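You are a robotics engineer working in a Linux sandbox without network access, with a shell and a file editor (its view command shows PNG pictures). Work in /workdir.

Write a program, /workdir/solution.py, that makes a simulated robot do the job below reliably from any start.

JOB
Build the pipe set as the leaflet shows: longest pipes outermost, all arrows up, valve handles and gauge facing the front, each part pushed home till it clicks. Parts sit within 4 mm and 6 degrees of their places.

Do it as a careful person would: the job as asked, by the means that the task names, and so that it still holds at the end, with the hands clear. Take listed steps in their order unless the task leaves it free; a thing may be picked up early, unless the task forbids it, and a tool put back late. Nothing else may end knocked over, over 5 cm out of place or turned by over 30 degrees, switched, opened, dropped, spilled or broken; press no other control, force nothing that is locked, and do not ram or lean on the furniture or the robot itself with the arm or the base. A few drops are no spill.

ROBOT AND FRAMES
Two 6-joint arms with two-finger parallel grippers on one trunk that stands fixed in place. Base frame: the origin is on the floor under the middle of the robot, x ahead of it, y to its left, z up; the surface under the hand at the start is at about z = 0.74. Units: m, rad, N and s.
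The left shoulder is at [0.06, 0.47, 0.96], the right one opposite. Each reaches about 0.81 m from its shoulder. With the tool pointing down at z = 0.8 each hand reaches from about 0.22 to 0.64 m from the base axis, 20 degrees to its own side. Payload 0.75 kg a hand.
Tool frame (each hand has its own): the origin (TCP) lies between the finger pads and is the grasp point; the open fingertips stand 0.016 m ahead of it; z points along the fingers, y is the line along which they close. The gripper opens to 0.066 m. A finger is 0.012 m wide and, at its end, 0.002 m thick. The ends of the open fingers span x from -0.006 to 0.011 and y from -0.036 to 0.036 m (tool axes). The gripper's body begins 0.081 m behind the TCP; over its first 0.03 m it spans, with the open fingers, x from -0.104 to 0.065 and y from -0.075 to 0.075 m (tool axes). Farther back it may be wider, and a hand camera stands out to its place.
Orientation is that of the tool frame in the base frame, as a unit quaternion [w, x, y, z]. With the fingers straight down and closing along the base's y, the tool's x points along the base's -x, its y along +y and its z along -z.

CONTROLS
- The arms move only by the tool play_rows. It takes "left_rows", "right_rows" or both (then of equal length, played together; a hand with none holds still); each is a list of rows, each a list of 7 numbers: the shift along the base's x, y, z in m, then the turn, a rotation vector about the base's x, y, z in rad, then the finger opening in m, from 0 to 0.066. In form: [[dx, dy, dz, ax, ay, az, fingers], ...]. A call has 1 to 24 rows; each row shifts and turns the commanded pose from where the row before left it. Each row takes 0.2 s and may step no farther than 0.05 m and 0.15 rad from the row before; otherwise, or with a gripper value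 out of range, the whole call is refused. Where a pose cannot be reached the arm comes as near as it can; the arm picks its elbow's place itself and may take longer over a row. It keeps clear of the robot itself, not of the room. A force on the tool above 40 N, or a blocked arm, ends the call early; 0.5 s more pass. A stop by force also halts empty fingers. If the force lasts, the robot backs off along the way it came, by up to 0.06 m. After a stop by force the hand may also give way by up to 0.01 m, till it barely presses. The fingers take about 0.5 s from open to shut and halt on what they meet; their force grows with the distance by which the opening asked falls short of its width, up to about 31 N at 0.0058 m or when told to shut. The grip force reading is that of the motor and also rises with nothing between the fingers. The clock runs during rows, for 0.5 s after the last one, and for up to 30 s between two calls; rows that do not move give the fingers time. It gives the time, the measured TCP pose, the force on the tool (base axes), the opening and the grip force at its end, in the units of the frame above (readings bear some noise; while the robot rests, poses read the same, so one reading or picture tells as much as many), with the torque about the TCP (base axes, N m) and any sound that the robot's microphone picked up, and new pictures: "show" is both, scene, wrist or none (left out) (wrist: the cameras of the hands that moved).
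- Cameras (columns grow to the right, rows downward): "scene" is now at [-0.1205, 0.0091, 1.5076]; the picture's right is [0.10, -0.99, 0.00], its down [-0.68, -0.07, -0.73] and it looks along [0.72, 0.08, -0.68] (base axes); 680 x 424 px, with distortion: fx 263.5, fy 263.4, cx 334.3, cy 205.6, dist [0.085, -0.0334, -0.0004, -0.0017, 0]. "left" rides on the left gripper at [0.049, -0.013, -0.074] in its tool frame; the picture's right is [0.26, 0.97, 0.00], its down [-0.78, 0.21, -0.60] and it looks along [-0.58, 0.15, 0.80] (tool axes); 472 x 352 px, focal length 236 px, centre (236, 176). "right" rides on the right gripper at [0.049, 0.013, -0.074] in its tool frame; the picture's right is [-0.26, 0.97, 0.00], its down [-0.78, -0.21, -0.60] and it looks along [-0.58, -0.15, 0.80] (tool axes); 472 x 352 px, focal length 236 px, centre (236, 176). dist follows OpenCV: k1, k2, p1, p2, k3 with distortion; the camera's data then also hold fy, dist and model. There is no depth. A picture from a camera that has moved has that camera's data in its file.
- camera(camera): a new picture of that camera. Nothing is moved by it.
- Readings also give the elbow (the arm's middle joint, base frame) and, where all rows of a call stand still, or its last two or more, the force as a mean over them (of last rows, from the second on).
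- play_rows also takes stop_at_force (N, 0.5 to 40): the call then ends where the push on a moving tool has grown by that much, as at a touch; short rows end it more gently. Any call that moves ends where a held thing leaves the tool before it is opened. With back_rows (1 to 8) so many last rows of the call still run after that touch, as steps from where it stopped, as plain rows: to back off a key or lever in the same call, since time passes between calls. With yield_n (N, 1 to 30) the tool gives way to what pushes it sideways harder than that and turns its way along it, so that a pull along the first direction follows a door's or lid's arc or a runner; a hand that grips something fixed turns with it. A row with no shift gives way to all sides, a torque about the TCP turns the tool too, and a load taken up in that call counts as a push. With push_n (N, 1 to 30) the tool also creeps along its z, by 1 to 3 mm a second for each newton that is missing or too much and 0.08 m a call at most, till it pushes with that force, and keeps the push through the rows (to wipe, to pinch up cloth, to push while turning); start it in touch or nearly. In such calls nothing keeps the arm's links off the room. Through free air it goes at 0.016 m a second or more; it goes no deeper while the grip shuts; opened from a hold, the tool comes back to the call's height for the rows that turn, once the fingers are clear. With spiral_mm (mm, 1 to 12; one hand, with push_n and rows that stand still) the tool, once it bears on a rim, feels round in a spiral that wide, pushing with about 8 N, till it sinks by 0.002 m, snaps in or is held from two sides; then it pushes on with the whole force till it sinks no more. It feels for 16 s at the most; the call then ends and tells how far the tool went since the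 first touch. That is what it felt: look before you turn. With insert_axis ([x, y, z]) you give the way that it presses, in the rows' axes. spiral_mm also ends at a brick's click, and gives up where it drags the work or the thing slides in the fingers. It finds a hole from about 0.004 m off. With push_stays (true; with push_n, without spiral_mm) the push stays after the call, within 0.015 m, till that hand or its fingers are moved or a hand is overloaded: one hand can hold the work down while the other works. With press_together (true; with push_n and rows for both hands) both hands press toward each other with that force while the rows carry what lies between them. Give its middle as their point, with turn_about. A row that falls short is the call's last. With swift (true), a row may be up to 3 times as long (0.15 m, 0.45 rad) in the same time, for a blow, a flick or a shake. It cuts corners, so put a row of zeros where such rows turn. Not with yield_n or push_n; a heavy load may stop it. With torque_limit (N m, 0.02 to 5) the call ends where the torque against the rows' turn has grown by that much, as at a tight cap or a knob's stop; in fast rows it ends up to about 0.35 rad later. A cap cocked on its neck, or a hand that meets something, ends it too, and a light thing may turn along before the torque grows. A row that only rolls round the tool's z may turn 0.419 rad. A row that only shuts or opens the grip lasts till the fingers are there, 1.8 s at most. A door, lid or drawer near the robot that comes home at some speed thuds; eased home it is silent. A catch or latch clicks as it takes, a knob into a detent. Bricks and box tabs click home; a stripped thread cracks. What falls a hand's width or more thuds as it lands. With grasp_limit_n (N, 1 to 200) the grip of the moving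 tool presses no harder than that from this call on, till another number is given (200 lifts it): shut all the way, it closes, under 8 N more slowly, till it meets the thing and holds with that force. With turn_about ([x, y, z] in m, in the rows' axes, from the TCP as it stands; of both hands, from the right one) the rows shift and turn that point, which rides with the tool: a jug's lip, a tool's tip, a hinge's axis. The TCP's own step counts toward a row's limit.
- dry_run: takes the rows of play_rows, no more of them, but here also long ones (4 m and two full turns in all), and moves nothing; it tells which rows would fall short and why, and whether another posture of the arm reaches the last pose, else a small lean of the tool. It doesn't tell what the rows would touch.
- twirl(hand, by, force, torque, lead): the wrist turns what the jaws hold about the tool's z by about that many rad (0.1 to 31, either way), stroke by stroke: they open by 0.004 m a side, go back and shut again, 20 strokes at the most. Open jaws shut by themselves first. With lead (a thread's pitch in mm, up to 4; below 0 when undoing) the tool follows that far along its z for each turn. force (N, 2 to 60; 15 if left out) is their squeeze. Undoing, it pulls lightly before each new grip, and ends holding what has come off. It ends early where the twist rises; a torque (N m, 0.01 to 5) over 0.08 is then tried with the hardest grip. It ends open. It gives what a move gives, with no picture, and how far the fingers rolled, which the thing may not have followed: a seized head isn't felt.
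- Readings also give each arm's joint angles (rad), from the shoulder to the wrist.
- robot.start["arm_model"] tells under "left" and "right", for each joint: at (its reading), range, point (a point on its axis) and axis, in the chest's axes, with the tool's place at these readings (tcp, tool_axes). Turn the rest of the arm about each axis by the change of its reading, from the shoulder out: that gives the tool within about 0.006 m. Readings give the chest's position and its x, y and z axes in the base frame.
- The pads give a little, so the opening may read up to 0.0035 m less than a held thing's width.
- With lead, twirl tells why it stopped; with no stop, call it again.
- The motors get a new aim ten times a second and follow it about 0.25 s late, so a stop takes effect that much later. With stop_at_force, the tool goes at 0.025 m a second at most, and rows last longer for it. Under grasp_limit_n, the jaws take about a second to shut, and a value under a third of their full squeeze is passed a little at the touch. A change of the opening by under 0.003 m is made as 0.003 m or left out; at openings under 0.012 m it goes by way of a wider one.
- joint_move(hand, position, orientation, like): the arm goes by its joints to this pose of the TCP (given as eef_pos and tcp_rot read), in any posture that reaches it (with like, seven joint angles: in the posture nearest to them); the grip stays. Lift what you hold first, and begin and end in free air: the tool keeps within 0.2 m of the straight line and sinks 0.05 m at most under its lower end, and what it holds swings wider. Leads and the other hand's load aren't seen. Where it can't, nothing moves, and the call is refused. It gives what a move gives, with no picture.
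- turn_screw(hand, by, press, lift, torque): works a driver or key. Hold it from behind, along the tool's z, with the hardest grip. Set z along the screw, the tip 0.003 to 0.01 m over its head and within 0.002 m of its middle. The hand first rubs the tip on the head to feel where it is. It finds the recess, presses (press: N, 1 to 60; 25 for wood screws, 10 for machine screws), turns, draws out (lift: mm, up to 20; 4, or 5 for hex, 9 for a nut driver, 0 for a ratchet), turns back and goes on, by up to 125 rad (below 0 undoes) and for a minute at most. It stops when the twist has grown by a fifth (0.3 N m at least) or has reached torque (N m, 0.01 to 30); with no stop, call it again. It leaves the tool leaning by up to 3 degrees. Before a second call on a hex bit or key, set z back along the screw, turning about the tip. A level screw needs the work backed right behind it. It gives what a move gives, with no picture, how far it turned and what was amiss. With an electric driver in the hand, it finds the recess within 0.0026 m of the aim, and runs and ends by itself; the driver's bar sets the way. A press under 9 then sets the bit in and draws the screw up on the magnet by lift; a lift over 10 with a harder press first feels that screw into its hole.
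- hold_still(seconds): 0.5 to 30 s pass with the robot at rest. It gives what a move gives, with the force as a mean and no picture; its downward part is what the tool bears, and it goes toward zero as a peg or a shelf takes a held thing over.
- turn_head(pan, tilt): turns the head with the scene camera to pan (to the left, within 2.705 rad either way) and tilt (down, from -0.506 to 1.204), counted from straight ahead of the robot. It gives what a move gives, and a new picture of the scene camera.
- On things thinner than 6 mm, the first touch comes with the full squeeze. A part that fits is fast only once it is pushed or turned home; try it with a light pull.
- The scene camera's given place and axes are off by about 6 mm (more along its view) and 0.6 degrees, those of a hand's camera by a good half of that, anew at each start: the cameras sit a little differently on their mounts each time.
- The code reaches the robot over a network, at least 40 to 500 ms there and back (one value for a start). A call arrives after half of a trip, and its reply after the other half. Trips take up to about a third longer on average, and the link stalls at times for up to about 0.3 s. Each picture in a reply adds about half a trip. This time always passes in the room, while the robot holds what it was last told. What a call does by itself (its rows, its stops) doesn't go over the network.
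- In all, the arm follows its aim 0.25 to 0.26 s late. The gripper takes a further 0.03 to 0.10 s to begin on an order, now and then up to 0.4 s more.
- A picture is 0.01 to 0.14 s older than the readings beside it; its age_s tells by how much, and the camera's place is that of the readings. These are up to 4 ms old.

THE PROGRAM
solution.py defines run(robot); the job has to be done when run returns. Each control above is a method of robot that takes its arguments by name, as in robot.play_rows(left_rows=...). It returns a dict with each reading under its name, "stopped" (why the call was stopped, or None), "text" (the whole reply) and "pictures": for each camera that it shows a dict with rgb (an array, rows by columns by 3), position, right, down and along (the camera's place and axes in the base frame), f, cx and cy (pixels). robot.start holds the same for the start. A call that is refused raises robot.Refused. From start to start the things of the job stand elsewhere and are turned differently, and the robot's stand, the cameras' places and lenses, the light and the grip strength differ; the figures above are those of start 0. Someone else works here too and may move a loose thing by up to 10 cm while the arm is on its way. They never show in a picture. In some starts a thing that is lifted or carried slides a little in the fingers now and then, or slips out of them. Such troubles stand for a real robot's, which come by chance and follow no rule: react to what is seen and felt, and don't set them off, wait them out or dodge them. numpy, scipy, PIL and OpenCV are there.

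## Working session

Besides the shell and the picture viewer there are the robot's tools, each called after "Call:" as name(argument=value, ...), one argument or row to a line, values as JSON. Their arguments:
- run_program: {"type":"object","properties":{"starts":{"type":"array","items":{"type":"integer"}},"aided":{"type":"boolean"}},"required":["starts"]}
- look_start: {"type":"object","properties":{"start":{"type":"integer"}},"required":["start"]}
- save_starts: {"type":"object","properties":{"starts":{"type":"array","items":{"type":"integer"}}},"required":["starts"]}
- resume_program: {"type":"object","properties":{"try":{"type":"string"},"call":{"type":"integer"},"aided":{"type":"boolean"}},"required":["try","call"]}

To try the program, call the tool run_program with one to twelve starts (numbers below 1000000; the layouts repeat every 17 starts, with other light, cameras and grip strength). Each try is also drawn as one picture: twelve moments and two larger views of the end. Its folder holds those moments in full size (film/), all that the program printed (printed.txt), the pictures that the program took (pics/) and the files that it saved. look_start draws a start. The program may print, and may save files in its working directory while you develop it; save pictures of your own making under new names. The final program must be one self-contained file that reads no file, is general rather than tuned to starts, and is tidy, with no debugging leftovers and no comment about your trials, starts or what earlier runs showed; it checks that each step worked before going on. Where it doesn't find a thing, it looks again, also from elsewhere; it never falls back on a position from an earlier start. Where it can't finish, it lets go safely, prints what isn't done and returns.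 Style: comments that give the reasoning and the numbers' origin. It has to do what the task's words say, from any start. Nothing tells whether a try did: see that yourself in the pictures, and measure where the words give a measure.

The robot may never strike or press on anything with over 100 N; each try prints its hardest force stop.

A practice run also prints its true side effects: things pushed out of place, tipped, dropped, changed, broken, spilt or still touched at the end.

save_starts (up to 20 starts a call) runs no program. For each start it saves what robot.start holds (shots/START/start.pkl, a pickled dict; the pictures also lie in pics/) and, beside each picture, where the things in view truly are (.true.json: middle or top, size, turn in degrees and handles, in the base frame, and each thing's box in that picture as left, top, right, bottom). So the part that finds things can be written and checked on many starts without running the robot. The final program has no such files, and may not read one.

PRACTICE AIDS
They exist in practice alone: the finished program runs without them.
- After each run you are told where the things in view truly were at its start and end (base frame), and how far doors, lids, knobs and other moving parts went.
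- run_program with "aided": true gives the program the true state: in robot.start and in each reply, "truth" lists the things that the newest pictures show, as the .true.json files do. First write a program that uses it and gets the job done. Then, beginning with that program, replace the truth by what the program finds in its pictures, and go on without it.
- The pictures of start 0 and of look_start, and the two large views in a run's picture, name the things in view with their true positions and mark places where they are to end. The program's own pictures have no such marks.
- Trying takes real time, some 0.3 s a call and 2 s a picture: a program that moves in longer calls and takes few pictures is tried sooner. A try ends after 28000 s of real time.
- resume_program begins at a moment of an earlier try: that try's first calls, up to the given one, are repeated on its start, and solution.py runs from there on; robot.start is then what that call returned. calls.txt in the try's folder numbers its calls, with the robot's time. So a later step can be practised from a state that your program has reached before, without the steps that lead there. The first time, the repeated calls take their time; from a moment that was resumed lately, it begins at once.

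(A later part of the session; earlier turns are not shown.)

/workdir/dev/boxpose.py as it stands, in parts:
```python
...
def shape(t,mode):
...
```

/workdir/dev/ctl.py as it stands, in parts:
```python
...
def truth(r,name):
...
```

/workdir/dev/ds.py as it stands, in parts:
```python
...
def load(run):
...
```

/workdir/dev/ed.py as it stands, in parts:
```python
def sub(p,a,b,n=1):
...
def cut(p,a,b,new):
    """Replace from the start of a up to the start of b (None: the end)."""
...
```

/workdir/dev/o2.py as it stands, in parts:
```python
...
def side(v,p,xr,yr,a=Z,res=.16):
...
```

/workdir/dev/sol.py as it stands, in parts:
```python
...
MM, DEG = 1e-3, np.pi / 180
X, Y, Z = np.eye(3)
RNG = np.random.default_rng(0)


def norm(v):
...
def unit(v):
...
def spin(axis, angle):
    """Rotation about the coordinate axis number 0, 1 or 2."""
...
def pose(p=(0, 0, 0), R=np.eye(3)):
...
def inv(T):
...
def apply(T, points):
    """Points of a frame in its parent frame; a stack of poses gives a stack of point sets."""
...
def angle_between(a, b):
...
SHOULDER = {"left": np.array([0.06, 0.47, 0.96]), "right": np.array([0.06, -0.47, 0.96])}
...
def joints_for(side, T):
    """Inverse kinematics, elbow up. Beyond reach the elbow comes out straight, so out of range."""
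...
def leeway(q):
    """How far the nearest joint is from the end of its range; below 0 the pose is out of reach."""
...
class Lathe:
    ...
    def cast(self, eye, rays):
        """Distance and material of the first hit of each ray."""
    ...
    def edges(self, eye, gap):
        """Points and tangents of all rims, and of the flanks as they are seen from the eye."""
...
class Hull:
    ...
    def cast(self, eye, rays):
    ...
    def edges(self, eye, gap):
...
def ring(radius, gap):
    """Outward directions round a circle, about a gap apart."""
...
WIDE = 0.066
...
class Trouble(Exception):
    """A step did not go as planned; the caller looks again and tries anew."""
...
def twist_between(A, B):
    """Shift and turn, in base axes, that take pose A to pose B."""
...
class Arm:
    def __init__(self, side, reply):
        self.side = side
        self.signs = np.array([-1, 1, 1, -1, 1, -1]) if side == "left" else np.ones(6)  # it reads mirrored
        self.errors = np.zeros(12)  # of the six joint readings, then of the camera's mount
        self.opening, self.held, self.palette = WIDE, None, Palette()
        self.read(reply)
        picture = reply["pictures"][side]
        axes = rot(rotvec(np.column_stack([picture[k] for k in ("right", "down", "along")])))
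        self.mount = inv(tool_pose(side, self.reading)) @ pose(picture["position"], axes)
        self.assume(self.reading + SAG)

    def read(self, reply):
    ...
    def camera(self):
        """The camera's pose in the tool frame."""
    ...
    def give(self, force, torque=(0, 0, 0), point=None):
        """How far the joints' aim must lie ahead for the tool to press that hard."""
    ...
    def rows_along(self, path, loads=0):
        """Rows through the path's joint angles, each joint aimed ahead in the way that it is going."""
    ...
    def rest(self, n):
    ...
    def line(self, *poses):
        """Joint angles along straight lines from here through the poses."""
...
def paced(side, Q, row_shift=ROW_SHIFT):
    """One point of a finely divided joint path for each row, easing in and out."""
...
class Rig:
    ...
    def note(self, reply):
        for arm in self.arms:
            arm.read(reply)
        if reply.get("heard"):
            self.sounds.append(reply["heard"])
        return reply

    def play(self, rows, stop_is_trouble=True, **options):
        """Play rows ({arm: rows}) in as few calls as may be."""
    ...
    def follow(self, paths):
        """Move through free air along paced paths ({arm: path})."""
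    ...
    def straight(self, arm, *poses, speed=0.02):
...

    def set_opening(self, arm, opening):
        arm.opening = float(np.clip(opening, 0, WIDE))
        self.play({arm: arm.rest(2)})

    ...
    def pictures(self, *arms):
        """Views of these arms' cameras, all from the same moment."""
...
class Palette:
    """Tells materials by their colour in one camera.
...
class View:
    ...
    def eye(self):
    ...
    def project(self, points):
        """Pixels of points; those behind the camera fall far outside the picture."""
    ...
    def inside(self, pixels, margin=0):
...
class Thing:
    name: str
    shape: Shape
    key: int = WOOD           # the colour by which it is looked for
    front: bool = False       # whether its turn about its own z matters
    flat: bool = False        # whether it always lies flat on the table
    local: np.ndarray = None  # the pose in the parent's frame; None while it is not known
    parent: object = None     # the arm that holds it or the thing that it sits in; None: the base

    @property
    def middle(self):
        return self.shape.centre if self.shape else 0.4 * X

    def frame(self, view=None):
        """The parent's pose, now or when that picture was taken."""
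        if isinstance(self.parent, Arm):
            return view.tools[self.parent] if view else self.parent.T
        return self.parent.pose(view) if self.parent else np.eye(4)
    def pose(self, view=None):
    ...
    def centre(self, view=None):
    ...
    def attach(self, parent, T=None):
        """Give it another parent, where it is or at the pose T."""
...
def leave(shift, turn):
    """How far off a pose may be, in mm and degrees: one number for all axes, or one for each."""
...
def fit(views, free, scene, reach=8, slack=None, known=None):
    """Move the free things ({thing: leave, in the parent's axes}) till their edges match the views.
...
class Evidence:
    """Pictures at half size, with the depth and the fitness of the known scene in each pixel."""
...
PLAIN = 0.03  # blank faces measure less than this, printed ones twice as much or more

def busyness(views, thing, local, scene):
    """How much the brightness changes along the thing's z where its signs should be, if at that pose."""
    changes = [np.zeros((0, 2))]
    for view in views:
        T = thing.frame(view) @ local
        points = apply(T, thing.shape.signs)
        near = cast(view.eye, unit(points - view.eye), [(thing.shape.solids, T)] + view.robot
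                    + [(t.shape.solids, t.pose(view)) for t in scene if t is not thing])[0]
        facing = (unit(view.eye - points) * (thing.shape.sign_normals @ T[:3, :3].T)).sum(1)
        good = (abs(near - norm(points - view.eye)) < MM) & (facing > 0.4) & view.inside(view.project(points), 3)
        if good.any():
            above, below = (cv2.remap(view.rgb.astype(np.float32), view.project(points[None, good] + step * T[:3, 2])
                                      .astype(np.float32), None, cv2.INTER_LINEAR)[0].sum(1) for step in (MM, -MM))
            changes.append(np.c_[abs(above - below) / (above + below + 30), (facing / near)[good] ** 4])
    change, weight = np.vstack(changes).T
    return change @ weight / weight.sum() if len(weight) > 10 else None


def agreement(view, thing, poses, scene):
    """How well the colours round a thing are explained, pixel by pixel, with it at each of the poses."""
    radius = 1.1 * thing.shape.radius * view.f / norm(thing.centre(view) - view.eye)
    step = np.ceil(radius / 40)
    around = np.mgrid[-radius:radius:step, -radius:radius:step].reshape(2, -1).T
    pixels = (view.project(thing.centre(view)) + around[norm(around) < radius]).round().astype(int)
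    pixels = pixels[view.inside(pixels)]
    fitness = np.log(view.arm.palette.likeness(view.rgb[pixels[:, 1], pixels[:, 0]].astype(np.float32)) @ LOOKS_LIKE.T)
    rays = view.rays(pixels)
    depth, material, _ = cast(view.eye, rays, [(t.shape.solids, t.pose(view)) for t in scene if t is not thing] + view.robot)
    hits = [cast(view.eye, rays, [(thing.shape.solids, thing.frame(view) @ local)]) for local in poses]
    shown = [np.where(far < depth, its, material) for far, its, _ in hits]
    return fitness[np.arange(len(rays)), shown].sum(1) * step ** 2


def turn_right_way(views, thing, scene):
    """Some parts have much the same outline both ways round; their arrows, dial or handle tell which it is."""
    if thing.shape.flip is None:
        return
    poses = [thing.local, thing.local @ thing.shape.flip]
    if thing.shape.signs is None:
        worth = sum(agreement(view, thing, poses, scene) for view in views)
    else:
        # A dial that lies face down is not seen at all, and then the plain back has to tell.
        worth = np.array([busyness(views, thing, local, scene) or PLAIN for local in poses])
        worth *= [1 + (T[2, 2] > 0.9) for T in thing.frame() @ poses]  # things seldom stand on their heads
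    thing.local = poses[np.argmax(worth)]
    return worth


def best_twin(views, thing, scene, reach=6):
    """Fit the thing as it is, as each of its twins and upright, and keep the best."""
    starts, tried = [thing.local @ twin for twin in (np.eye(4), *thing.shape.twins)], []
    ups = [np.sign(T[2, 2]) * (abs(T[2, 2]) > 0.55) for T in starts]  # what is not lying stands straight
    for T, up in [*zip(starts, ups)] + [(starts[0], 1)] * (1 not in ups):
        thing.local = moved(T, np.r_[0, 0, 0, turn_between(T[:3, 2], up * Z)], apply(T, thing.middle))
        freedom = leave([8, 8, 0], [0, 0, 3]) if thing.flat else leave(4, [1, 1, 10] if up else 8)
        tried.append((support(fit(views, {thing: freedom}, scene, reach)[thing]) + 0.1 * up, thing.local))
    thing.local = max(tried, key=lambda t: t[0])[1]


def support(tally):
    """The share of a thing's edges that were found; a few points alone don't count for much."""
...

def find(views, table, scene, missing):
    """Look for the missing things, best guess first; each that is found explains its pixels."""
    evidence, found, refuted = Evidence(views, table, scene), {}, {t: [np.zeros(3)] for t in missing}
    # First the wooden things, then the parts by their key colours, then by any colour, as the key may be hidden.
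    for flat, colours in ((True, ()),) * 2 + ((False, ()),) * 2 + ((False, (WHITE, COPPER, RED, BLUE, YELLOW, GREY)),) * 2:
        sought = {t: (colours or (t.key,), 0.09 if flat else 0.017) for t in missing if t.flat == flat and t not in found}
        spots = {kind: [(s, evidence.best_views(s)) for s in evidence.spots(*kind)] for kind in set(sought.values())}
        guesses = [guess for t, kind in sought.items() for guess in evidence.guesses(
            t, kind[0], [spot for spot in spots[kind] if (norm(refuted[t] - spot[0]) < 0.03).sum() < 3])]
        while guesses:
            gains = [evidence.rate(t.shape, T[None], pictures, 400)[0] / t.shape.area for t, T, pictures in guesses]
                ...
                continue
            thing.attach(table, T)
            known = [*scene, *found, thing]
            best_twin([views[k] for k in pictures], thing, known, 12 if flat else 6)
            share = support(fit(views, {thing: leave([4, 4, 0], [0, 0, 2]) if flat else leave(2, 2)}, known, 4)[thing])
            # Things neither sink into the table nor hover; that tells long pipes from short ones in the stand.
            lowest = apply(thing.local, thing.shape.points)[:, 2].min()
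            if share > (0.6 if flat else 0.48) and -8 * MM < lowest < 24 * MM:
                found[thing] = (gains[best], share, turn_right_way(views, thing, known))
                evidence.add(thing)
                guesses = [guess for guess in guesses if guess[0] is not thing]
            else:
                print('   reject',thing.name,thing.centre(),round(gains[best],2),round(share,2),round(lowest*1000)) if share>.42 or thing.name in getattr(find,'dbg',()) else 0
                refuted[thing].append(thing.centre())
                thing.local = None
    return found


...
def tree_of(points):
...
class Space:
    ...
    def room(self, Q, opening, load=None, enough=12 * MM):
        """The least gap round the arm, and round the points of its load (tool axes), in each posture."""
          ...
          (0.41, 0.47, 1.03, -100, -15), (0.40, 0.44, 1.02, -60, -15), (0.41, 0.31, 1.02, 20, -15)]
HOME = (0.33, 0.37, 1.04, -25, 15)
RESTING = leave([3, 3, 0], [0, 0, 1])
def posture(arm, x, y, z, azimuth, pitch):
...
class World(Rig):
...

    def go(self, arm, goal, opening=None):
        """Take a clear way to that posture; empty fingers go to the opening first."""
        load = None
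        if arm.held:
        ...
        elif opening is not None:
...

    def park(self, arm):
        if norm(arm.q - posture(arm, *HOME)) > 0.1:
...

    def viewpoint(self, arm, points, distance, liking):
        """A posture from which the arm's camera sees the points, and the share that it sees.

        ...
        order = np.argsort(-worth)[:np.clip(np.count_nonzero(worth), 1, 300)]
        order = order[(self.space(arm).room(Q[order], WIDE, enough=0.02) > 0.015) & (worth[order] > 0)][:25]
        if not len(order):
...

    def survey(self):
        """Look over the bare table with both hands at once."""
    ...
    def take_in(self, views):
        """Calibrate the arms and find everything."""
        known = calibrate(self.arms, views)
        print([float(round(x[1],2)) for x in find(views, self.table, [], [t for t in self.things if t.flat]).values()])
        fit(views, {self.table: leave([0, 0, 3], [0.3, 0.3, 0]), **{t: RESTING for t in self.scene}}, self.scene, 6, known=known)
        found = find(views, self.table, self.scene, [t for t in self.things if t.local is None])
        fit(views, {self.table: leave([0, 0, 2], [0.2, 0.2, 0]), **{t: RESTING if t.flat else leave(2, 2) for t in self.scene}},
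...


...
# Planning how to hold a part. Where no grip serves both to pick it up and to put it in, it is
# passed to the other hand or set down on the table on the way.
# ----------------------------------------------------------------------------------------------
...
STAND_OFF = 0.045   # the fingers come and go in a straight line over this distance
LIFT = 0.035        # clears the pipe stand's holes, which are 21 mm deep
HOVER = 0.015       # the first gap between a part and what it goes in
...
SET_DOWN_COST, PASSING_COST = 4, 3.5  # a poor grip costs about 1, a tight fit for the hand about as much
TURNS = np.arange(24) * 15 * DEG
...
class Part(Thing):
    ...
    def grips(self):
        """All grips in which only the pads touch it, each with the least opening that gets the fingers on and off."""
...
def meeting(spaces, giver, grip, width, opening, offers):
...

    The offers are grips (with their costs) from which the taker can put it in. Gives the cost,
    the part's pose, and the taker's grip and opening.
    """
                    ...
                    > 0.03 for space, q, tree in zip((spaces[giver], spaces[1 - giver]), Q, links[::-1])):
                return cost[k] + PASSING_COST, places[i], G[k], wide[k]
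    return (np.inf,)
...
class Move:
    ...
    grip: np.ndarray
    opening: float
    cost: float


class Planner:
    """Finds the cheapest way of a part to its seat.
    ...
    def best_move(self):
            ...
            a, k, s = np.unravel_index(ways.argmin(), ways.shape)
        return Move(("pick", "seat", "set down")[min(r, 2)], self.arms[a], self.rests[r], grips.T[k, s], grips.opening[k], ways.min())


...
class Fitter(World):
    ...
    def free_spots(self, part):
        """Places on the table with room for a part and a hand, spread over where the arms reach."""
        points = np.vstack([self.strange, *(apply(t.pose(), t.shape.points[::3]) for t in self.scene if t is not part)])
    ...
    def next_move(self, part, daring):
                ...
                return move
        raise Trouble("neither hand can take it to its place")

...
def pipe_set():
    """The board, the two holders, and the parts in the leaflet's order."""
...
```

```bash
cd /workdir/dev && cat > build.py <<'E'
"""build.py: dev/sol.py (with #D lines). 'try': that as solution.py. 'final': solution.py without #D lines."""
import glob,sys
parts=sorted(glob.glob('/workdir/dev/s/p*.py'))
src='\n\n'.join(open(p).read().rstrip('\n')+'\n' for p in parts)
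open('/workdir/dev/sol.py','w').write(src)
if 'final' in sys.argv: open('/workdir/solution.py','w').write('\n'.join(l for l in src.split('\n') if not l.endswith('#D')))
if 'try' in sys.argv:
    resume=[a for a in sys.argv[2:]]
    open('/workdir/solution.py','w').write("import os;os.environ['OMP_NUM_THREADS']=os.environ['OPENBLAS_NUM_THREADS']='1'\n"+src+f"\nimport sys;sys.path.insert(0,'/workdir/dev')\nimport hook\nrun=hook.wrap(globals(),{resume!r})\n")
print(len(src.split('\n')),'lines')
E
cat > hook.py <<'E'
"""Development only: recording, checkpoints and resuming."""
import pickle,time,io,sys,os,traceback,zlib
import numpy as np
class Rec:
    def __init__(s,robot,n0=0):
        s._r=robot;s.start=robot.start;s.Refused=robot.Refused;s.n=n0;s.t=0;s.truth={};s.f=open('log.bin','wb');s.put('start',{},robot.start)
    def put(s,n,k,r):
        for t in r.get('truth') or []: s.truth.setdefault(t['name'],[]).append((s.n,t))
        s.t=r.get('time_s',s.t);pickle.dump((s.n,n,k,r),s.f);s.f.flush()
    def __getattr__(s,n):
        f=getattr(s._r,n)
        def g(**k):
            s.n+=1;r=f(**k);s.put(n,k,r);return r
        return g
def readlog(d):
    out=[];f=open(d+'/log.bin','rb')
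    try:
        while True: out.append(pickle.load(f))
    except (EOFError,pickle.UnpicklingError): return out
def dump(w,G,name):
    idx=lambda p:None if p is None else 'table' if p is w.table else p.side if p in w.arms else w.things.index(p)
    S=dict(things=[(t.local,idx(t.parent),t.clues) for t in w.things],table=w.table.local,rng=G['RNG'].bit_generator.state,
        w={k:v for k,v in vars(w).items() if k not in('robot','arms','things','table','board','parts')},
        arms=[{k:(idx(v) if k=='held' else vars(v) if k=='palette' else v) for k,v in vars(a).items()} for a in w.arms])
    pickle.dump(S,open(name,'wb'))
def restore(w,G,name):
    S=pickle.load(open(name,'rb'))
    obj=lambda i:None if i is None else w.table if i=='table' else w.arms[i=='right'] if isinstance(i,str) else w.things[i]
    for t,(l,p,c) in zip(w.things,S['things']): t.local,t.parent,t.clues=l,obj(p),c
    w.table.local=S['table'];G['RNG'].bit_generator.state=S['rng'];vars(w).update(S['w'])
    for a,d in zip(w.arms,S['arms']):
        for k,v in d.items():
            if k=='palette': vars(a.palette).update(v)
            else: setattr(a,k,obj(v) if k=='held' else v)
def wrap(G,resume):
    run0=G['run'];F=G['Fitter'];np.set_printoptions(precision=1,suppress=True,linewidth=200)
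    def run(robot):
        n0=int(resume[1]) if resume else 0
        if resume: robot.start=dict(robot.start,pictures=readlog('/workdir/runs/'+resume[0])[0][3]['pictures'] if 0 else pickle.load(open(f'/workdir/runs/{resume[0]}/first.pkl','rb')))
        pickle.dump(robot.start['pictures'],open('first.pkl','wb'))
        R=Rec(robot,n0);t0=time.time()
        G['LOG']=lambda *a:print(f'{R.n:4d} {R.t:4.0f}s',*[round(x,2) if isinstance(x,float) else x for x in a],flush=True)
        G['CHECK']=lambda w:dump(w,G,f'ck{R.n}.pkl')
        if resume: F.begin=lambda w:restore(w,G,f'/workdir/runs/{resume[0]}/ck{n0}.pkl')
        try: run0(R)
        finally: print('END calls',R.n,'sim',round(R.t),'cpu',round(time.process_time()),'real',round(time.time()-t0),'MB',__import__('resource').getrusage(0).ru_maxrss//1000)
    return run
E
python3 - <<'E'
from ed import sub,cut
sub('s/p1_maths.py',"RNG = np.random.default_rng(0)\n","RNG = np.random.default_rng(0)\nLOG = CHECK = lambda *a: None  #D\n")
sub('s/p3_arms.py',"""        self.opening, self.held, self.palette = WIDE, None, Palette()
""","""        self.opening, self.held, self.palette = WIDE, None, Palette()
        self.release = WIDE  # the opening that lets go of what it holds
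        self.way_out = None  # while it is in a tight spot: the pose to which it backs off
""")
sub('s/p3_arms.py',"""    def set_opening(self""","""    def settle(self, arm, goal, point=0 * X, tolerance=1 * MM):
        \"\"\"Small moves, till that point of the tool is as near to its goal as friction allows.\"\"\"
        for _ in range(3):
            if norm(apply(goal, point) - apply(arm.T, point)) < tolerance:
                return
            self.follow({arm: np.tile(arm.line(goal)[-1], (3, 1))})
            LOG('      settle', (apply(goal, point) - apply(arm.T, point)) / MM, (joints_for(arm.side, goal) - arm.q) * 1e3)  #D

    def relax(self, arm):
        \"\"\"Aim the motors at where the joints are, so that the tool stops pressing.\"\"\"
        arm.slack = np.zeros(6)
        self.play({arm: arm.rows_along([arm.q]) + arm.rest(1)})

    def set_opening(self""")
sub('s/p3_arms.py',"""            self.sounds.append(reply["heard"])
""","""            self.sounds.append(reply["heard"])
            LOG('      heard', reply["heard"])  #D
""")
sub('s/p5_fit.py',"""    parent: object = None     # the arm that holds it or the thing that it sits in; None: the base
""","""    parent: object = None     # the arm that holds it or the thing that it sits in; None: the base
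    clues: np.ndarray = None  # what pictures have told so far of which way round it is
""")
cut('s/p6_find.py','def busyness','def agreement','''def busyness(view, thing, local, scene):
    """How much the brightness changes along the thing's z where its signs should be, if at that pose.

    Gives the weighted sum and the sum of the weights.
    """
    T = thing.frame(view) @ local
    points = apply(T, thing.shape.signs)
    near = cast(view.eye, unit(points - view.eye), [(thing.shape.solids, T)] + view.robot
                + [(t.shape.solids, t.pose(view)) for t in scene if t is not thing])[0]
    facing = (unit(view.eye - points) * (thing.shape.sign_normals @ T[:3, :3].T)).sum(1)
    good = (abs(near - norm(points - view.eye)) < MM) & (facing > 0.4) & view.inside(view.project(points), 3)
    if good.sum() < 4:
        return 0, 0
    above, below = (cv2.remap(view.rgb.astype(np.float32), view.project(points[None, good] + step * T[:3, 2])
                              .astype(np.float32), None, cv2.INTER_LINEAR)[0].sum(1) for step in (MM, -MM))
    weight = (0.2 * facing / near)[good] ** 4
    return abs(above - below) / (above + below + 30) @ weight, weight.sum()


''')
cut('s/p6_find.py','def turn_right_way','def best_twin','''def turn_right_way(views, thing, scene):
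    """Some parts have much the same outline both ways round; their arrows, dial or handle tell which it is."""
    if thing.shape.flip is None:
        return
    poses = [thing.local, thing.local @ thing.shape.flip]
    if thing.clues is None:
        # A dial that lies face down is not seen at all, and then the plain back has to tell.
        thing.clues = np.array([(0.5 * PLAIN, 0.5)] * 2)
    for view in views:
        if thing.shape.signs is None:
            thing.clues[:, 0] += agreement(view, thing, poses, scene)
        else:
            thing.clues += [busyness(view, thing, local, scene) for local in poses]
    worth = thing.clues[:, 0] / thing.clues[:, 1]
    if thing.shape.signs is not None:
        worth *= [1 + (T[2, 2] > 0.9) for T in thing.frame() @ poses]  # things seldom stand on their heads
    LOG('      way round', thing.name, (worth * 100 if thing.shape.signs is not None else worth[0] - worth[1]), 'FLIPPED' * int(worth[1] > worth[0]))  #D
    if worth[1] > worth[0]:
        thing.local, thing.clues = poses[1], thing.clues[::-1]


''')
sub('s/p6_find.py',"""                found[thing] = (gains[best], share, turn_right_way(views, thing, known))
""","""                found.append(thing)
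                thing.clues = None
                turn_right_way(views, thing, known)
""")
sub('s/p6_find.py',"Evidence(views, table, scene), {}, {t: [np.zeros(3)] for t in missing}","Evidence(views, table, scene), [], {t: [np.zeros(3)] for t in missing}")
cut('s/p6_find.py',"                print('   reject'","                refuted[thing].append","""                LOG('      reject', thing.name, thing.centre() / MM, gains[best], share, lowest / MM) if share > .42 else 0  #D
""")
sub('s/p6_find.py',"""                thing.local = None
    return found""","""                thing.local = None""")
sub('s/p8_world.py',"        print([float(round(x[1],2)) for x in find(views, self.table, [], [t for t in self.things if t.flat]).values()])","        find(views, self.table, [], [t for t in self.things if t.flat])")
sub('s/p8_world.py',"        found = find(views","        find(views")
sub('s/p8_world.py',"\n        return found","")
sub('s/p8_world.py',"def viewpoint(self, arm, points, distance, liking):","def viewpoint(self, arm, points, distance, liking, others=None):")
sub('s/p8_world.py',"self.space(arm).room(Q[order]","self.space(arm, others=others).room(Q[order]")
sub('s/p9_grips.py',"""    opening: float
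    cost: float

""","""    width: float
    opening: float
    cost: float

""")
sub('s/p9_grips.py',"the part's pose, and the taker's grip and opening.","the part's pose, and the taker's grip, width and opening.")
sub('s/p9_grips.py',"places[i], G[k], wide[k]","places[i], G[k], shut[k], wide[k]")
sub('s/p9_grips.py',"""self.arms[a], self.rests[r], grips.T[k, s], grips.opening[k], ways.min())""","""self.arms[a], self.rests[r],
                    grips.T[k, s], grips.width[k], grips.opening[k], ways.min())""")
E
cat > s/pa_work.py <<'E'
# ----------------------------------------------------------------------------------------------
# Picking up, setting down and pushing home.
# ----------------------------------------------------------------------------------------------

BACK = pose(-STAND_OFF * Z)
IN_HAND = leave([2.5, 1, 2.5], [3, 5, 3])  # the pads centre a part, but it may slide and swing between them
SEEN = 0.45                                # the least support for a thing that is where it should be
NEAR = 4 * MM                              # the last gap between a part and what it goes in
PUSHES = (12, 17, 21, 25, 29)              # a fitting clicks at 15 to 19 N, and the pads slip at about 24


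def foot(part):
    return part.pose()[:3, 3]


class Fitter(World):
    def __init__(self, robot):
        self.board, holders, self.parts = pipe_set()
        super().__init__(robot, [self.board, *holders, *self.parts])

    def begin(self):
        self.take_in(self.survey())

    def free_spots(self, part):
        """Places on the table with room for a part and a hand, spread over where the arms reach."""
        points = np.vstack([self.strange, *(apply(t.pose(), t.shape.points[::3]) for t in self.scene if t is not part)])
        grid = np.mgrid[0.27:0.6:0.02, -0.45:0.45:0.02].reshape(2, -1).T
        gap = tree_of(points[:, :2]).query(grid)[0] - norm(part.shape.points[:, :2]).max()
        worth, spots = np.where(gap > 0.02, np.minimum(gap, 0.07) - 0.08 * abs(grid[:, 1]) + 1, 0), []
        while worth.any() and len(spots) < 10:
            spots.append(np.r_[grid[worth.argmax()], 0])
            worth[norm(grid - spots[-1][:2]) < 0.08] = 0
        return spots

    def next_move(self, part, daring):
        spaces = [self.space(arm, without=[part], others=[]) for arm in self.arms]
        turns = spin(2, TURNS[::3])
        rests = [part.pose(), part.base.pose() @ part.seat]
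        # Straight to its seat if that is easy; else by way of standing it up; else by way of laying it down, too.
        for ways in ([], turns if part.front else turns[:1], turns @ spin(0, -np.pi / 2)):
            for spot, R in itertools.product(self.free_spots(part) if len(ways) else [], ways):
                rests.append(self.table.local @ pose(spot - Z * (part.shape.points @ R[2]).min(), R))
            rises = np.r_[LIFT, part.travel + HOVER, [LIFT] * (len(rests) - 2)]
            move = Planner(spaces, part, np.array(rests), rises, daring).best_move()
            if move.cost < (np.inf if len(ways) else SET_DOWN_COST + 3):
                return move
        raise Trouble("neither hand can take it to its place")

    def inspect(self, part):
        """Look closely at a part that is not held: is it still there, and which way round is it?"""
        T, views = part.pose(), []
        points = apply(T, part.shape.points[::len(part.shape.points) // 40])

        def liking(d):
            # From the side, so that its outline tells most; handle or dial in view; unlike the last picture.
            new = np.prod([np.sin(angle_between(d, v.eye - part.centre())) ** 2 for v in views], 0)
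            return new * np.exp(-2 * (d @ T[:3, 2]) ** 2) * (1.3 - part.front * d @ T[:3, 1]) * (d[:, 2] > 0.25)

        for arm in sorted(self.arms, key=lambda a: norm(SHOULDER[a.side] - part.centre())):
            while len(views) < (1 if T[2, 2] > 0.95 and not part.front else 2):
                q, seen = self.viewpoint(arm, points, 0.09 + part.shape.radius, liking, others=[])
                if seen < 0.4:
                    break
                self.go(arm, q)
                views += self.pictures(arm)
        if views:
            best_twin(views, part, self.scene, 8)
            self.confirm(part, fit(views, {part: leave(2, 3)}, self.scene, 4))
            if angle_between(T[:3, :3].ravel(), part.pose()[:3, :3].ravel()) > 0.3:
                part.clues = None
            turn_right_way(views, part, self.scene)
            LOG('    inspect', len(views), (part.centre() - apply(T, part.middle)) / MM, twist_between(T, part.pose())[3:] / DEG)  #D

    def confirm(self, thing, tallies):
        """Give a thing up for lost if a fit found too few of its edges."""
        LOG('      support', thing.name, tallies[thing].round(), support(tallies[thing]))  #D
        if tallies[thing][1] > 25 and support(tallies[thing]) < SEEN:
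            thing.local = None
            raise Trouble("the %s is not where it was" % thing.name)

    def grasp(self, part, move):
        """Shut the fingers on a part that rests. A last picture from the hand itself takes out the arm's own error."""
        arm, expected = move.arm, part.pose()
        view, = self.pictures(arm)
        self.confirm(part, fit([view], {part: leave(2, 2)}, self.scene, slack={view: 0}))
        goal = part.pose() @ move.grip
        LOG('    grasp', (part.centre() - apply(expected, part.middle)) / MM, twist_between(expected, part.pose())[3:] / DEG)  #D
        arm.way_out = goal @ BACK
        self.straight(arm, goal @ pose(-0.03 * Z))
        self.straight(arm, goal, speed=0.01)
        self.settle(arm, goal)
        LOG('      at', twist_between(arm.T, goal) / leave(1, 1), arm.force)  #D
        self.set_opening(arm, 0)
        LOG('      width', arm.width / MM, move.width / MM)  #D
        if abs(arm.width + 2 * MM - move.width) > 4 * MM:
            raise Trouble("the fingers missed it")
        arm.held, arm.release, part.parent, part.local = part, move.opening, arm, inv(move.grip)

    def let_go(self, arm, parent, T):
        """Open the fingers and draw them back; the part is then in that thing, at that pose."""
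        self.relax(arm)
        arm.held.attach(parent, T)
        arm.held, arm.way_out = None, arm.T @ BACK
        self.set_opening(arm, arm.release)
        self.back_off(arm)

    def back_off(self, arm):
        goal, arm.way_out = arm.way_out, None
        self.straight(arm, goal, speed=0.015)

    def look_in_hand(self, arm):
        view, = self.pictures(arm)
        before = arm.held.local
        tallies = fit([view], {arm.held: IN_HAND}, self.scene, 10, slack={view: 0})
        LOG('    in hand', (apply(arm.held.local, arm.held.middle) - apply(before, arm.held.middle)) / MM, twist_between(before, arm.held.local)[3:] / DEG, tallies[arm.held].round(), support(tallies[arm.held]))  #D

    def pick(self, part, move):
        arm = move.arm
        self.go(arm, joints_for(arm.side, move.place @ move.grip @ BACK), move.opening)
        self.grasp(part, move)
        arm.way_out = pose(LIFT * Z) @ arm.T
        self.back_off(arm)
        self.look_in_hand(arm)

    def take_over(self, part, move):
        arm, giver = move.arm, self.other(move.arm)
        self.go(giver, joints_for(giver.side, move.place @ inv(part.local)))
        self.look_in_hand(giver)
        self.go(arm, joints_for(arm.side, part.pose() @ move.grip @ BACK), move.opening, park=False)
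        local = part.local
        part.attach(self.table)
        try:
            self.grasp(part, move)
        except Trouble:
            part.parent, part.local = giver, local
            raise
        arm.way_out = None
        self.let_go(giver, arm, part.pose())
        self.look_in_hand(arm)

    def set_down(self, part, move):
        arm, part.local = move.arm, inv(move.grip)
        self.go(arm, joints_for(arm.side, pose(LIFT * Z) @ move.place @ move.grip))
        self.look_in_hand(arm)
        goal = move.place @ inv(part.local)
        arm.way_out = arm.T
        self.straight(arm, pose(0.01 * Z) @ goal)
        self.straight(arm, pose(-4 * MM * Z) @ goal, speed=0.004)  # the soft joints make a touch of that
        LOG('    set down', twist_between(arm.T, goal) / leave(1, 1), arm.force)  #D
        self.let_go(arm, self.table, move.place)

    def watch(self, arm, part):
        """Bring the other hand's camera to see the joint from another side. Gives the arms that look."""
        other, T = self.other(arm), part.pose()
        points = apply(T, np.vstack([part.shape.points[::len(part.shape.points) // 12],
                                     *(8 * MM * ring(1, 1) + z * Z for z in (0, -HOVER, -HOVER - 0.015))]))
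        own = unit((apply(arm.T, arm.camera()[:3, 3]) - foot(part)) * [1, 1, 0])
        descent = joints_for(arm.side, pose(-np.linspace(0, part.travel + HOVER, 3)[:, None] * Z) @ arm.T)

        def liking(d):
            across = 1.05 - (unit(d * [1, 1, 0]) @ own) ** 2
            return across * np.exp(-((d[:, 2] - 0.3) / 0.45) ** 2) * (1.6 - part.front * d @ T[:3, 1])

        q, seen = self.viewpoint(other, points, 0.13, liking, descent)
        LOG('    watch', seen)  #D
        if seen < 0.3:
            return [arm]
        self.go(other, q, park=False)
        return [arm, other]

    def measure(self, arms, part):
        """Fit the held part and what it goes in. The holding arm's camera is taken as right, so its error drops out."""
        views, base = self.pictures(*arms), part.base
        free = {part: IN_HAND, base: leave(0.4, 0.5), self.board: leave([3, 3, 2], [0.3, 0.3, 0.7])}
        before = {t: t.local for t in free}  #D
        tallies = fit(views, free, self.scene, 8, slack=dict(zip(views, (0, leave(2.5, 0.4)))))
        LOG('    measure', *[(np.r_[apply(t.local, t.middle) - apply(b, t.middle), twist_between(b, t.local)[3:]] / leave(1, 1), round(support(tallies[t]), 2)) for t, b in before.items()])  #D
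        self.confirm(self.board, tallies)
        return views

    def seat(self, part, move):
        arm, part.local = move.arm, inv(move.grip)

        def tool_at(gap):
            return part.base.pose() @ pose(gap * Z) @ part.seat @ inv(part.local)

        def miss():
            """How far the part's foot is from home, and how it is turned, in the axes of its seat."""
            return twist_between(np.eye(4), inv(part.base.pose() @ part.seat) @ part.pose())

        self.go(arm, joints_for(arm.side, tool_at(part.travel + HOVER)))
        arms = self.watch(arm, part)
        arm.way_out = arm.T
        views = self.measure(arms, part)
        turn_right_way(views, part, self.scene)
        LOG('    miss', miss() / leave(1, 1))  #D
        if norm(miss()[3:]) > 25 * DEG:
            raise Trouble("it is held another way than planned")
        for _ in range(4):
            # Coming down to the gap leaves the joints' friction as it will be on the way in.
            self.straight(arm, tool_at(part.travel + 0.012), tool_at(part.travel + NEAR), speed=0.005)
            LOG('    miss', miss() / leave(1, 1))  #D
            self.measure(arms, part)
            LOG('    miss', miss() / leave(1, 1))  #D
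            if norm(miss()[:2]) < 0.9 * MM and norm(miss()[3:]) < 1.5 * DEG:
                break
        del self.sounds[:]
        self.play({arm: arm.rows_along(paced(arm.side, arm.line(tool_at(part.travel - 0.01)), 0.004))})
        LOG('    entered', miss() / leave(1, 1), arm.force)  #D
        if miss()[2] > part.travel - 3 * MM:
            raise Trouble("it caught on the rim")
        self.play({arm: arm.rows_along(paced(arm.side, arm.line(tool_at(0)), 0.008))})
        LOG('    down', miss() / leave(1, 1), arm.force)  #D
        home = joints_for(arm.side, tool_at(0))
        for force in PUSHES:
            if self.sounds or miss()[2] < -5 * MM:
                break
            self.play({arm: arm.rows_along([home] * 3, arm.give(-force * Z, point=foot(part)))})
            LOG('    push', force, miss() / leave(1, 1), arm.force)  #D
        self.measure(arms, part)  #D
        LOG('    end', miss() / leave(1, 1), self.sounds)  #D
        self.let_go(arm, part.base, part.base.pose() @ part.seat)

    def recover(self):
        """Get both hands out of tight spots, and find out what they still hold."""
        for arm in self.arms:
            if arm.held and arm.width < 5 * MM:
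                arm.held.local, arm.held.parent, arm.held = None, self.table, None
            if not arm.held and arm.opening == 0:
                self.set_opening(arm, max(arm.release, arm.width + 0.012))
            if arm.way_out is not None:
                self.back_off(arm)

    def install(self, part):
        """Bring one part to its seat, a move at a time, planning anew after each."""
        failures = 0
        while part.parent is not part.base:
            CHECK(self)  #D
            try:
                # What the last fit bent to suit one arm is put straight again.
                T = self.board.local
                self.board.local = pose(T[:3, 3] * [1, 1, 0], spin(2, np.arctan2(T[1, 0], T[0, 0])))
                for done in (p for p in self.parts if p.parent is p.base):
                    done.local = done.seat
                if part.parent is self.table:
                    self.inspect(part)
                move = self.next_move(part, 0.4 * failures)
                T = move.place @ move.grip  #D
                LOG(part.name.upper(), move.kind, move.arm.side, move.cost, 'pitch', round(np.degrees(np.arctan2(-T[2, 0], -T[2, 2]))), 'at', apply(move.grip, [.003, 0, .004]) / MM, 'q', joints_for(move.arm.side, T))  #D
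                getattr(self, move.kind.replace(" ", "_"))(part, move)
            except Trouble as trouble:
                LOG('TROUBLE', trouble)  #D
                failures += 1
                if failures > 2 or part.local is None:
                    raise
                self.recover()
E
cat >> s/pb_job.py <<'E'


def run(robot):
    fitter = Fitter(robot)
    fitter.begin()
    for part in fitter.parts:
        fitter.install(part)
    for arm in fitter.arms:
        fitter.park(arm)
E
python3 - <<'E'
from ed import sub,cut
cut('s/p8_world.py','    def go(self','        load = None','''    def go(self, arm, goal, opening=None, park=True):
        """Take a clear way to that posture; first the other arm parks and empty fingers go to the opening."""
        if park:
            self.park(self.other(arm), goal)
''')
cut('s/p8_world.py','    def park(self','    def viewpoint','''    def park(self, arm, others_goal=None):
        """Go to the first parking place that leaves the other arm room, now and at its goal."""
        other, places = self.other(arm), np.array([posture(arm, *place) for place in PARKING])
        space = self.space(arm, others=[other.q] + [others_goal] * (others_goal is not None))
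        q = places[space.room(places, WIDE, enough=0.06).argmax()]
        if norm(arm.q - q) > 0.1:
            self.go(arm, q, park=False)

''')
sub('s/p8_world.py',"HOME = (0.33, 0.37, 1.04, -25, 15)","PARKING = [(0.33, 0.37, 1.04, -25, 15), (0.3, 0.5, 1.09, 0, 25), (0.3, 0.55, 1.2, 10, 50)]")
E
python3 build.py try && python3 -c "
from sol import *
class A: side='left'
for p in PARKING: q=posture(A,*p);print(q.round(2),leeway(q))"
```

```text
1999 lines
[-0.34 -0.4   2.06 -0.03  1.22  0.11] 0.8785004919234274
[ 0.19 -0.67  2.11 -0.08  1.27  0.2 ] 0.8289878218621487
[ 0.54 -0.8   1.97 -0.3   1.15  0.37] 0.7029992162677052
```

Call:
run_program(
  starts=[0],
  aided=true,
)

```text
start 0: the program crashed; ended at 870 s after 312 calls; force stops 0; side effects: set hot valve is still touched; picture: runs/017_start0/film.png
truly, at the start (base frame, m): riser board middle [0.509, 0.032, 0.777], turned -94.0 degrees; red taped copper pipe middle [0.473, 0.438, 0.792], turned -109.0 degrees; blue taped copper pipe middle [0.441, 0.343, 0.786], turned -109.0 degrees; long copper pipe middle [0.55, 0.465, 0.804], turned -109.0 degrees; long plastic pipe middle [0.534, 0.417, 0.804], turned -109.0 degrees; red collet cover middle [0.368, 0.263, 0.747], turned 143.0 degrees; red collet cover middle [0.368, -0.039, 0.747], turned -54.0 degrees; blue collet cover middle [0.348, 0.456, 0.747], turned 124.0 degrees; blue collet cover middle [0.316, -0.276, 0.747], turned 38.0 degrees; red service valve middle [0.51, -0.298, 0.79], turned -82.0 degrees; blue service valve middle [0.53, -0.432, 0.79], turned -82.0 degrees; check valve middle [0.523, -0.385, 0.767], turned 76.0 degrees; push-on gauge middle [0.619, -0.429, 0.803], turned -82.0 degrees; red taped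 plastic pipe middle [0.518, 0.37, 0.786], turned -109.0 degrees; blue taped plastic pipe middle [0.489, 0.485, 0.792], turned -109.0 degrees; grey blanking plug middle [0.379, 0.029, 0.749], turned 173.0 degrees
truly, at the end (base frame, m): riser board middle [0.504, 0.03, 0.777], turned -95.0 degrees; red taped copper pipe middle [0.512, 0.075, 0.835], turned -142.0 degrees; blue taped copper pipe middle [0.505, -0.015, 0.829], turned 179.0 degrees; long copper pipe middle [0.52, 0.164, 0.847], turned -81.0 degrees; long plastic pipe middle [0.497, -0.105, 0.847], turned -27.0 degrees; red collet cover middle [0.52, 0.164, 0.817], turned 6.0 degrees; red collet cover middle [0.512, 0.075, 0.817], turned -44.0 degrees; blue collet cover middle [0.497, -0.105, 0.817], turned -173.0 degrees; blue collet cover middle [0.505, -0.015, 0.817], turned 94.0 degrees; red service valve middle [0.504, 0.071, 0.92], turned -95.0 degrees; blue service valve middle [0.53, -0.431, 0.79], turned -82.0 degrees; check valve middle [0.522, -0.387, 0.767], turned -108.0 degrees; push-on gauge middle [0.619, -0.429, 0.803], turned -82.0 degrees; red taped plastic pipe middle [0.518, 0.37, 0.786], turned -108.0 degrees; blue taped plastic pipe middle [0.489, 0.485, 0.792], turned -108.0 degrees; grey blanking plug middle [0.379, 0.029, 0.749], turned 173.0 degrees
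s     push 21 [ 0.8 -1.4 -4.8 -0.9  0.4 -0.6] [ 5.6  5.  16. ]
 290  801s     measure (array([-0.2,  0.3, -1. ,  0. , -2.1, -0. ]), np.float64(0.59)) (array([-0.6, -0.2,  1. , -0.1, -0.2, -0. ]), np.float64(0.49)) (array([-0.9, -1. , -0.9, -0.1, -0. , -0.2]), np.float64(0.68))
 290  801s       support board [240. 343.] 0.68
 290  801s     end [-0.2 -0.1 -4.5  1.3  0.8 -0.3] ['snap']
 299  831s       support red service valve [204. 345.] 0.57
 299  831s       way round red service valve 3331.12 
 299  831s     inspect 2 [0.7 1.  1.9] [0.1 0.8 0.2]
 299  831s RED SERVICE VALVE pick right 0.9 pitch 45 at [ 0.  0. 58.] q [ 0.2  0.5  2.   1.5  0.5 -2.1]
 301  839s       support red service valve [168. 230.] 0.69
 301  839s     grasp [ 1.3  1.5 -1.8] [ 0.1 -0.   0.4]
 303  844s       at [ 0.6 -0.4  0.6  0.1  0.1 -0.2] [-7.9 -2.   3.3]
 304  845s       width 27.8 29.6
 306  849s     in hand [-0.2 -0.9 -0.4] [0.3 1.9 1.6] [144. 223.] 0.61
 306  849s RED SERVICE VALVE seat right 0.33 pitch 47 at [-0.6 -1.2 57.7] q [ 0.9  0.9  0.8 -0.3  0.6  0.3]
 307  857s     watch 0.84
 309  863s     measure (array([ 0.3, -0.1, -0.7,  0. , -0.1,  0.4]), np.float64(0.43)) (array([ 0.1,  0. , -0. , -0.6, -0.1,  0. ]), np.float64(0.21)) (array([ 0.7,  1.4, -1.1,  0.2, -0.1, -0. ]), np.float64(0.56))
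 309  863s       support board [ 98. 163.] 0.56
 309  863s       way round red service valve 7169.69 
 309  863s     miss [ 3.1 -4.1 35.4 -0.4 -0.8 -0.3]
 310  866s     miss [ 0.3  0.1 30.7 -0.  -0.  -0.1]
 311  867s     measure (array([ 0. , -0. ,  0.1, -0. , -0. ,  0.2]), np.float64(0.43)) (array([ 0.3, -0.2, -0.2, -0.3,  0.1, -0. ]), np.float64(0.18)) (array([ 0.6,  0.9, -0.4,  0.2, -0.2, -0.1]), np.float64(0.45))
 311  867s       support board [ 77. 159.] 0.45
 311  867s TROUBLE the board is not where it was
END calls 312 sim 870 cpu 83 real 905 MB 183
Traceback (most recent call last):
  File "/workdir/dev/hook.py", line 45, in run
    try: run0(R)
         ~~~~^^^
  File "solution.py", line 1997, in run
    fitter.install(part)
    ~~~~~~~~~~~~~~^^^^^^
  File "solution.py", line 1914, in install
    self.board.local = pose(T[:3, 3] * [1, 1, 0], spin(2, np.arctan2(T[1, 0], T[0, 0])))
                            ~^^^^^^^
TypeError: 'NoneType' object is not subscriptable
```

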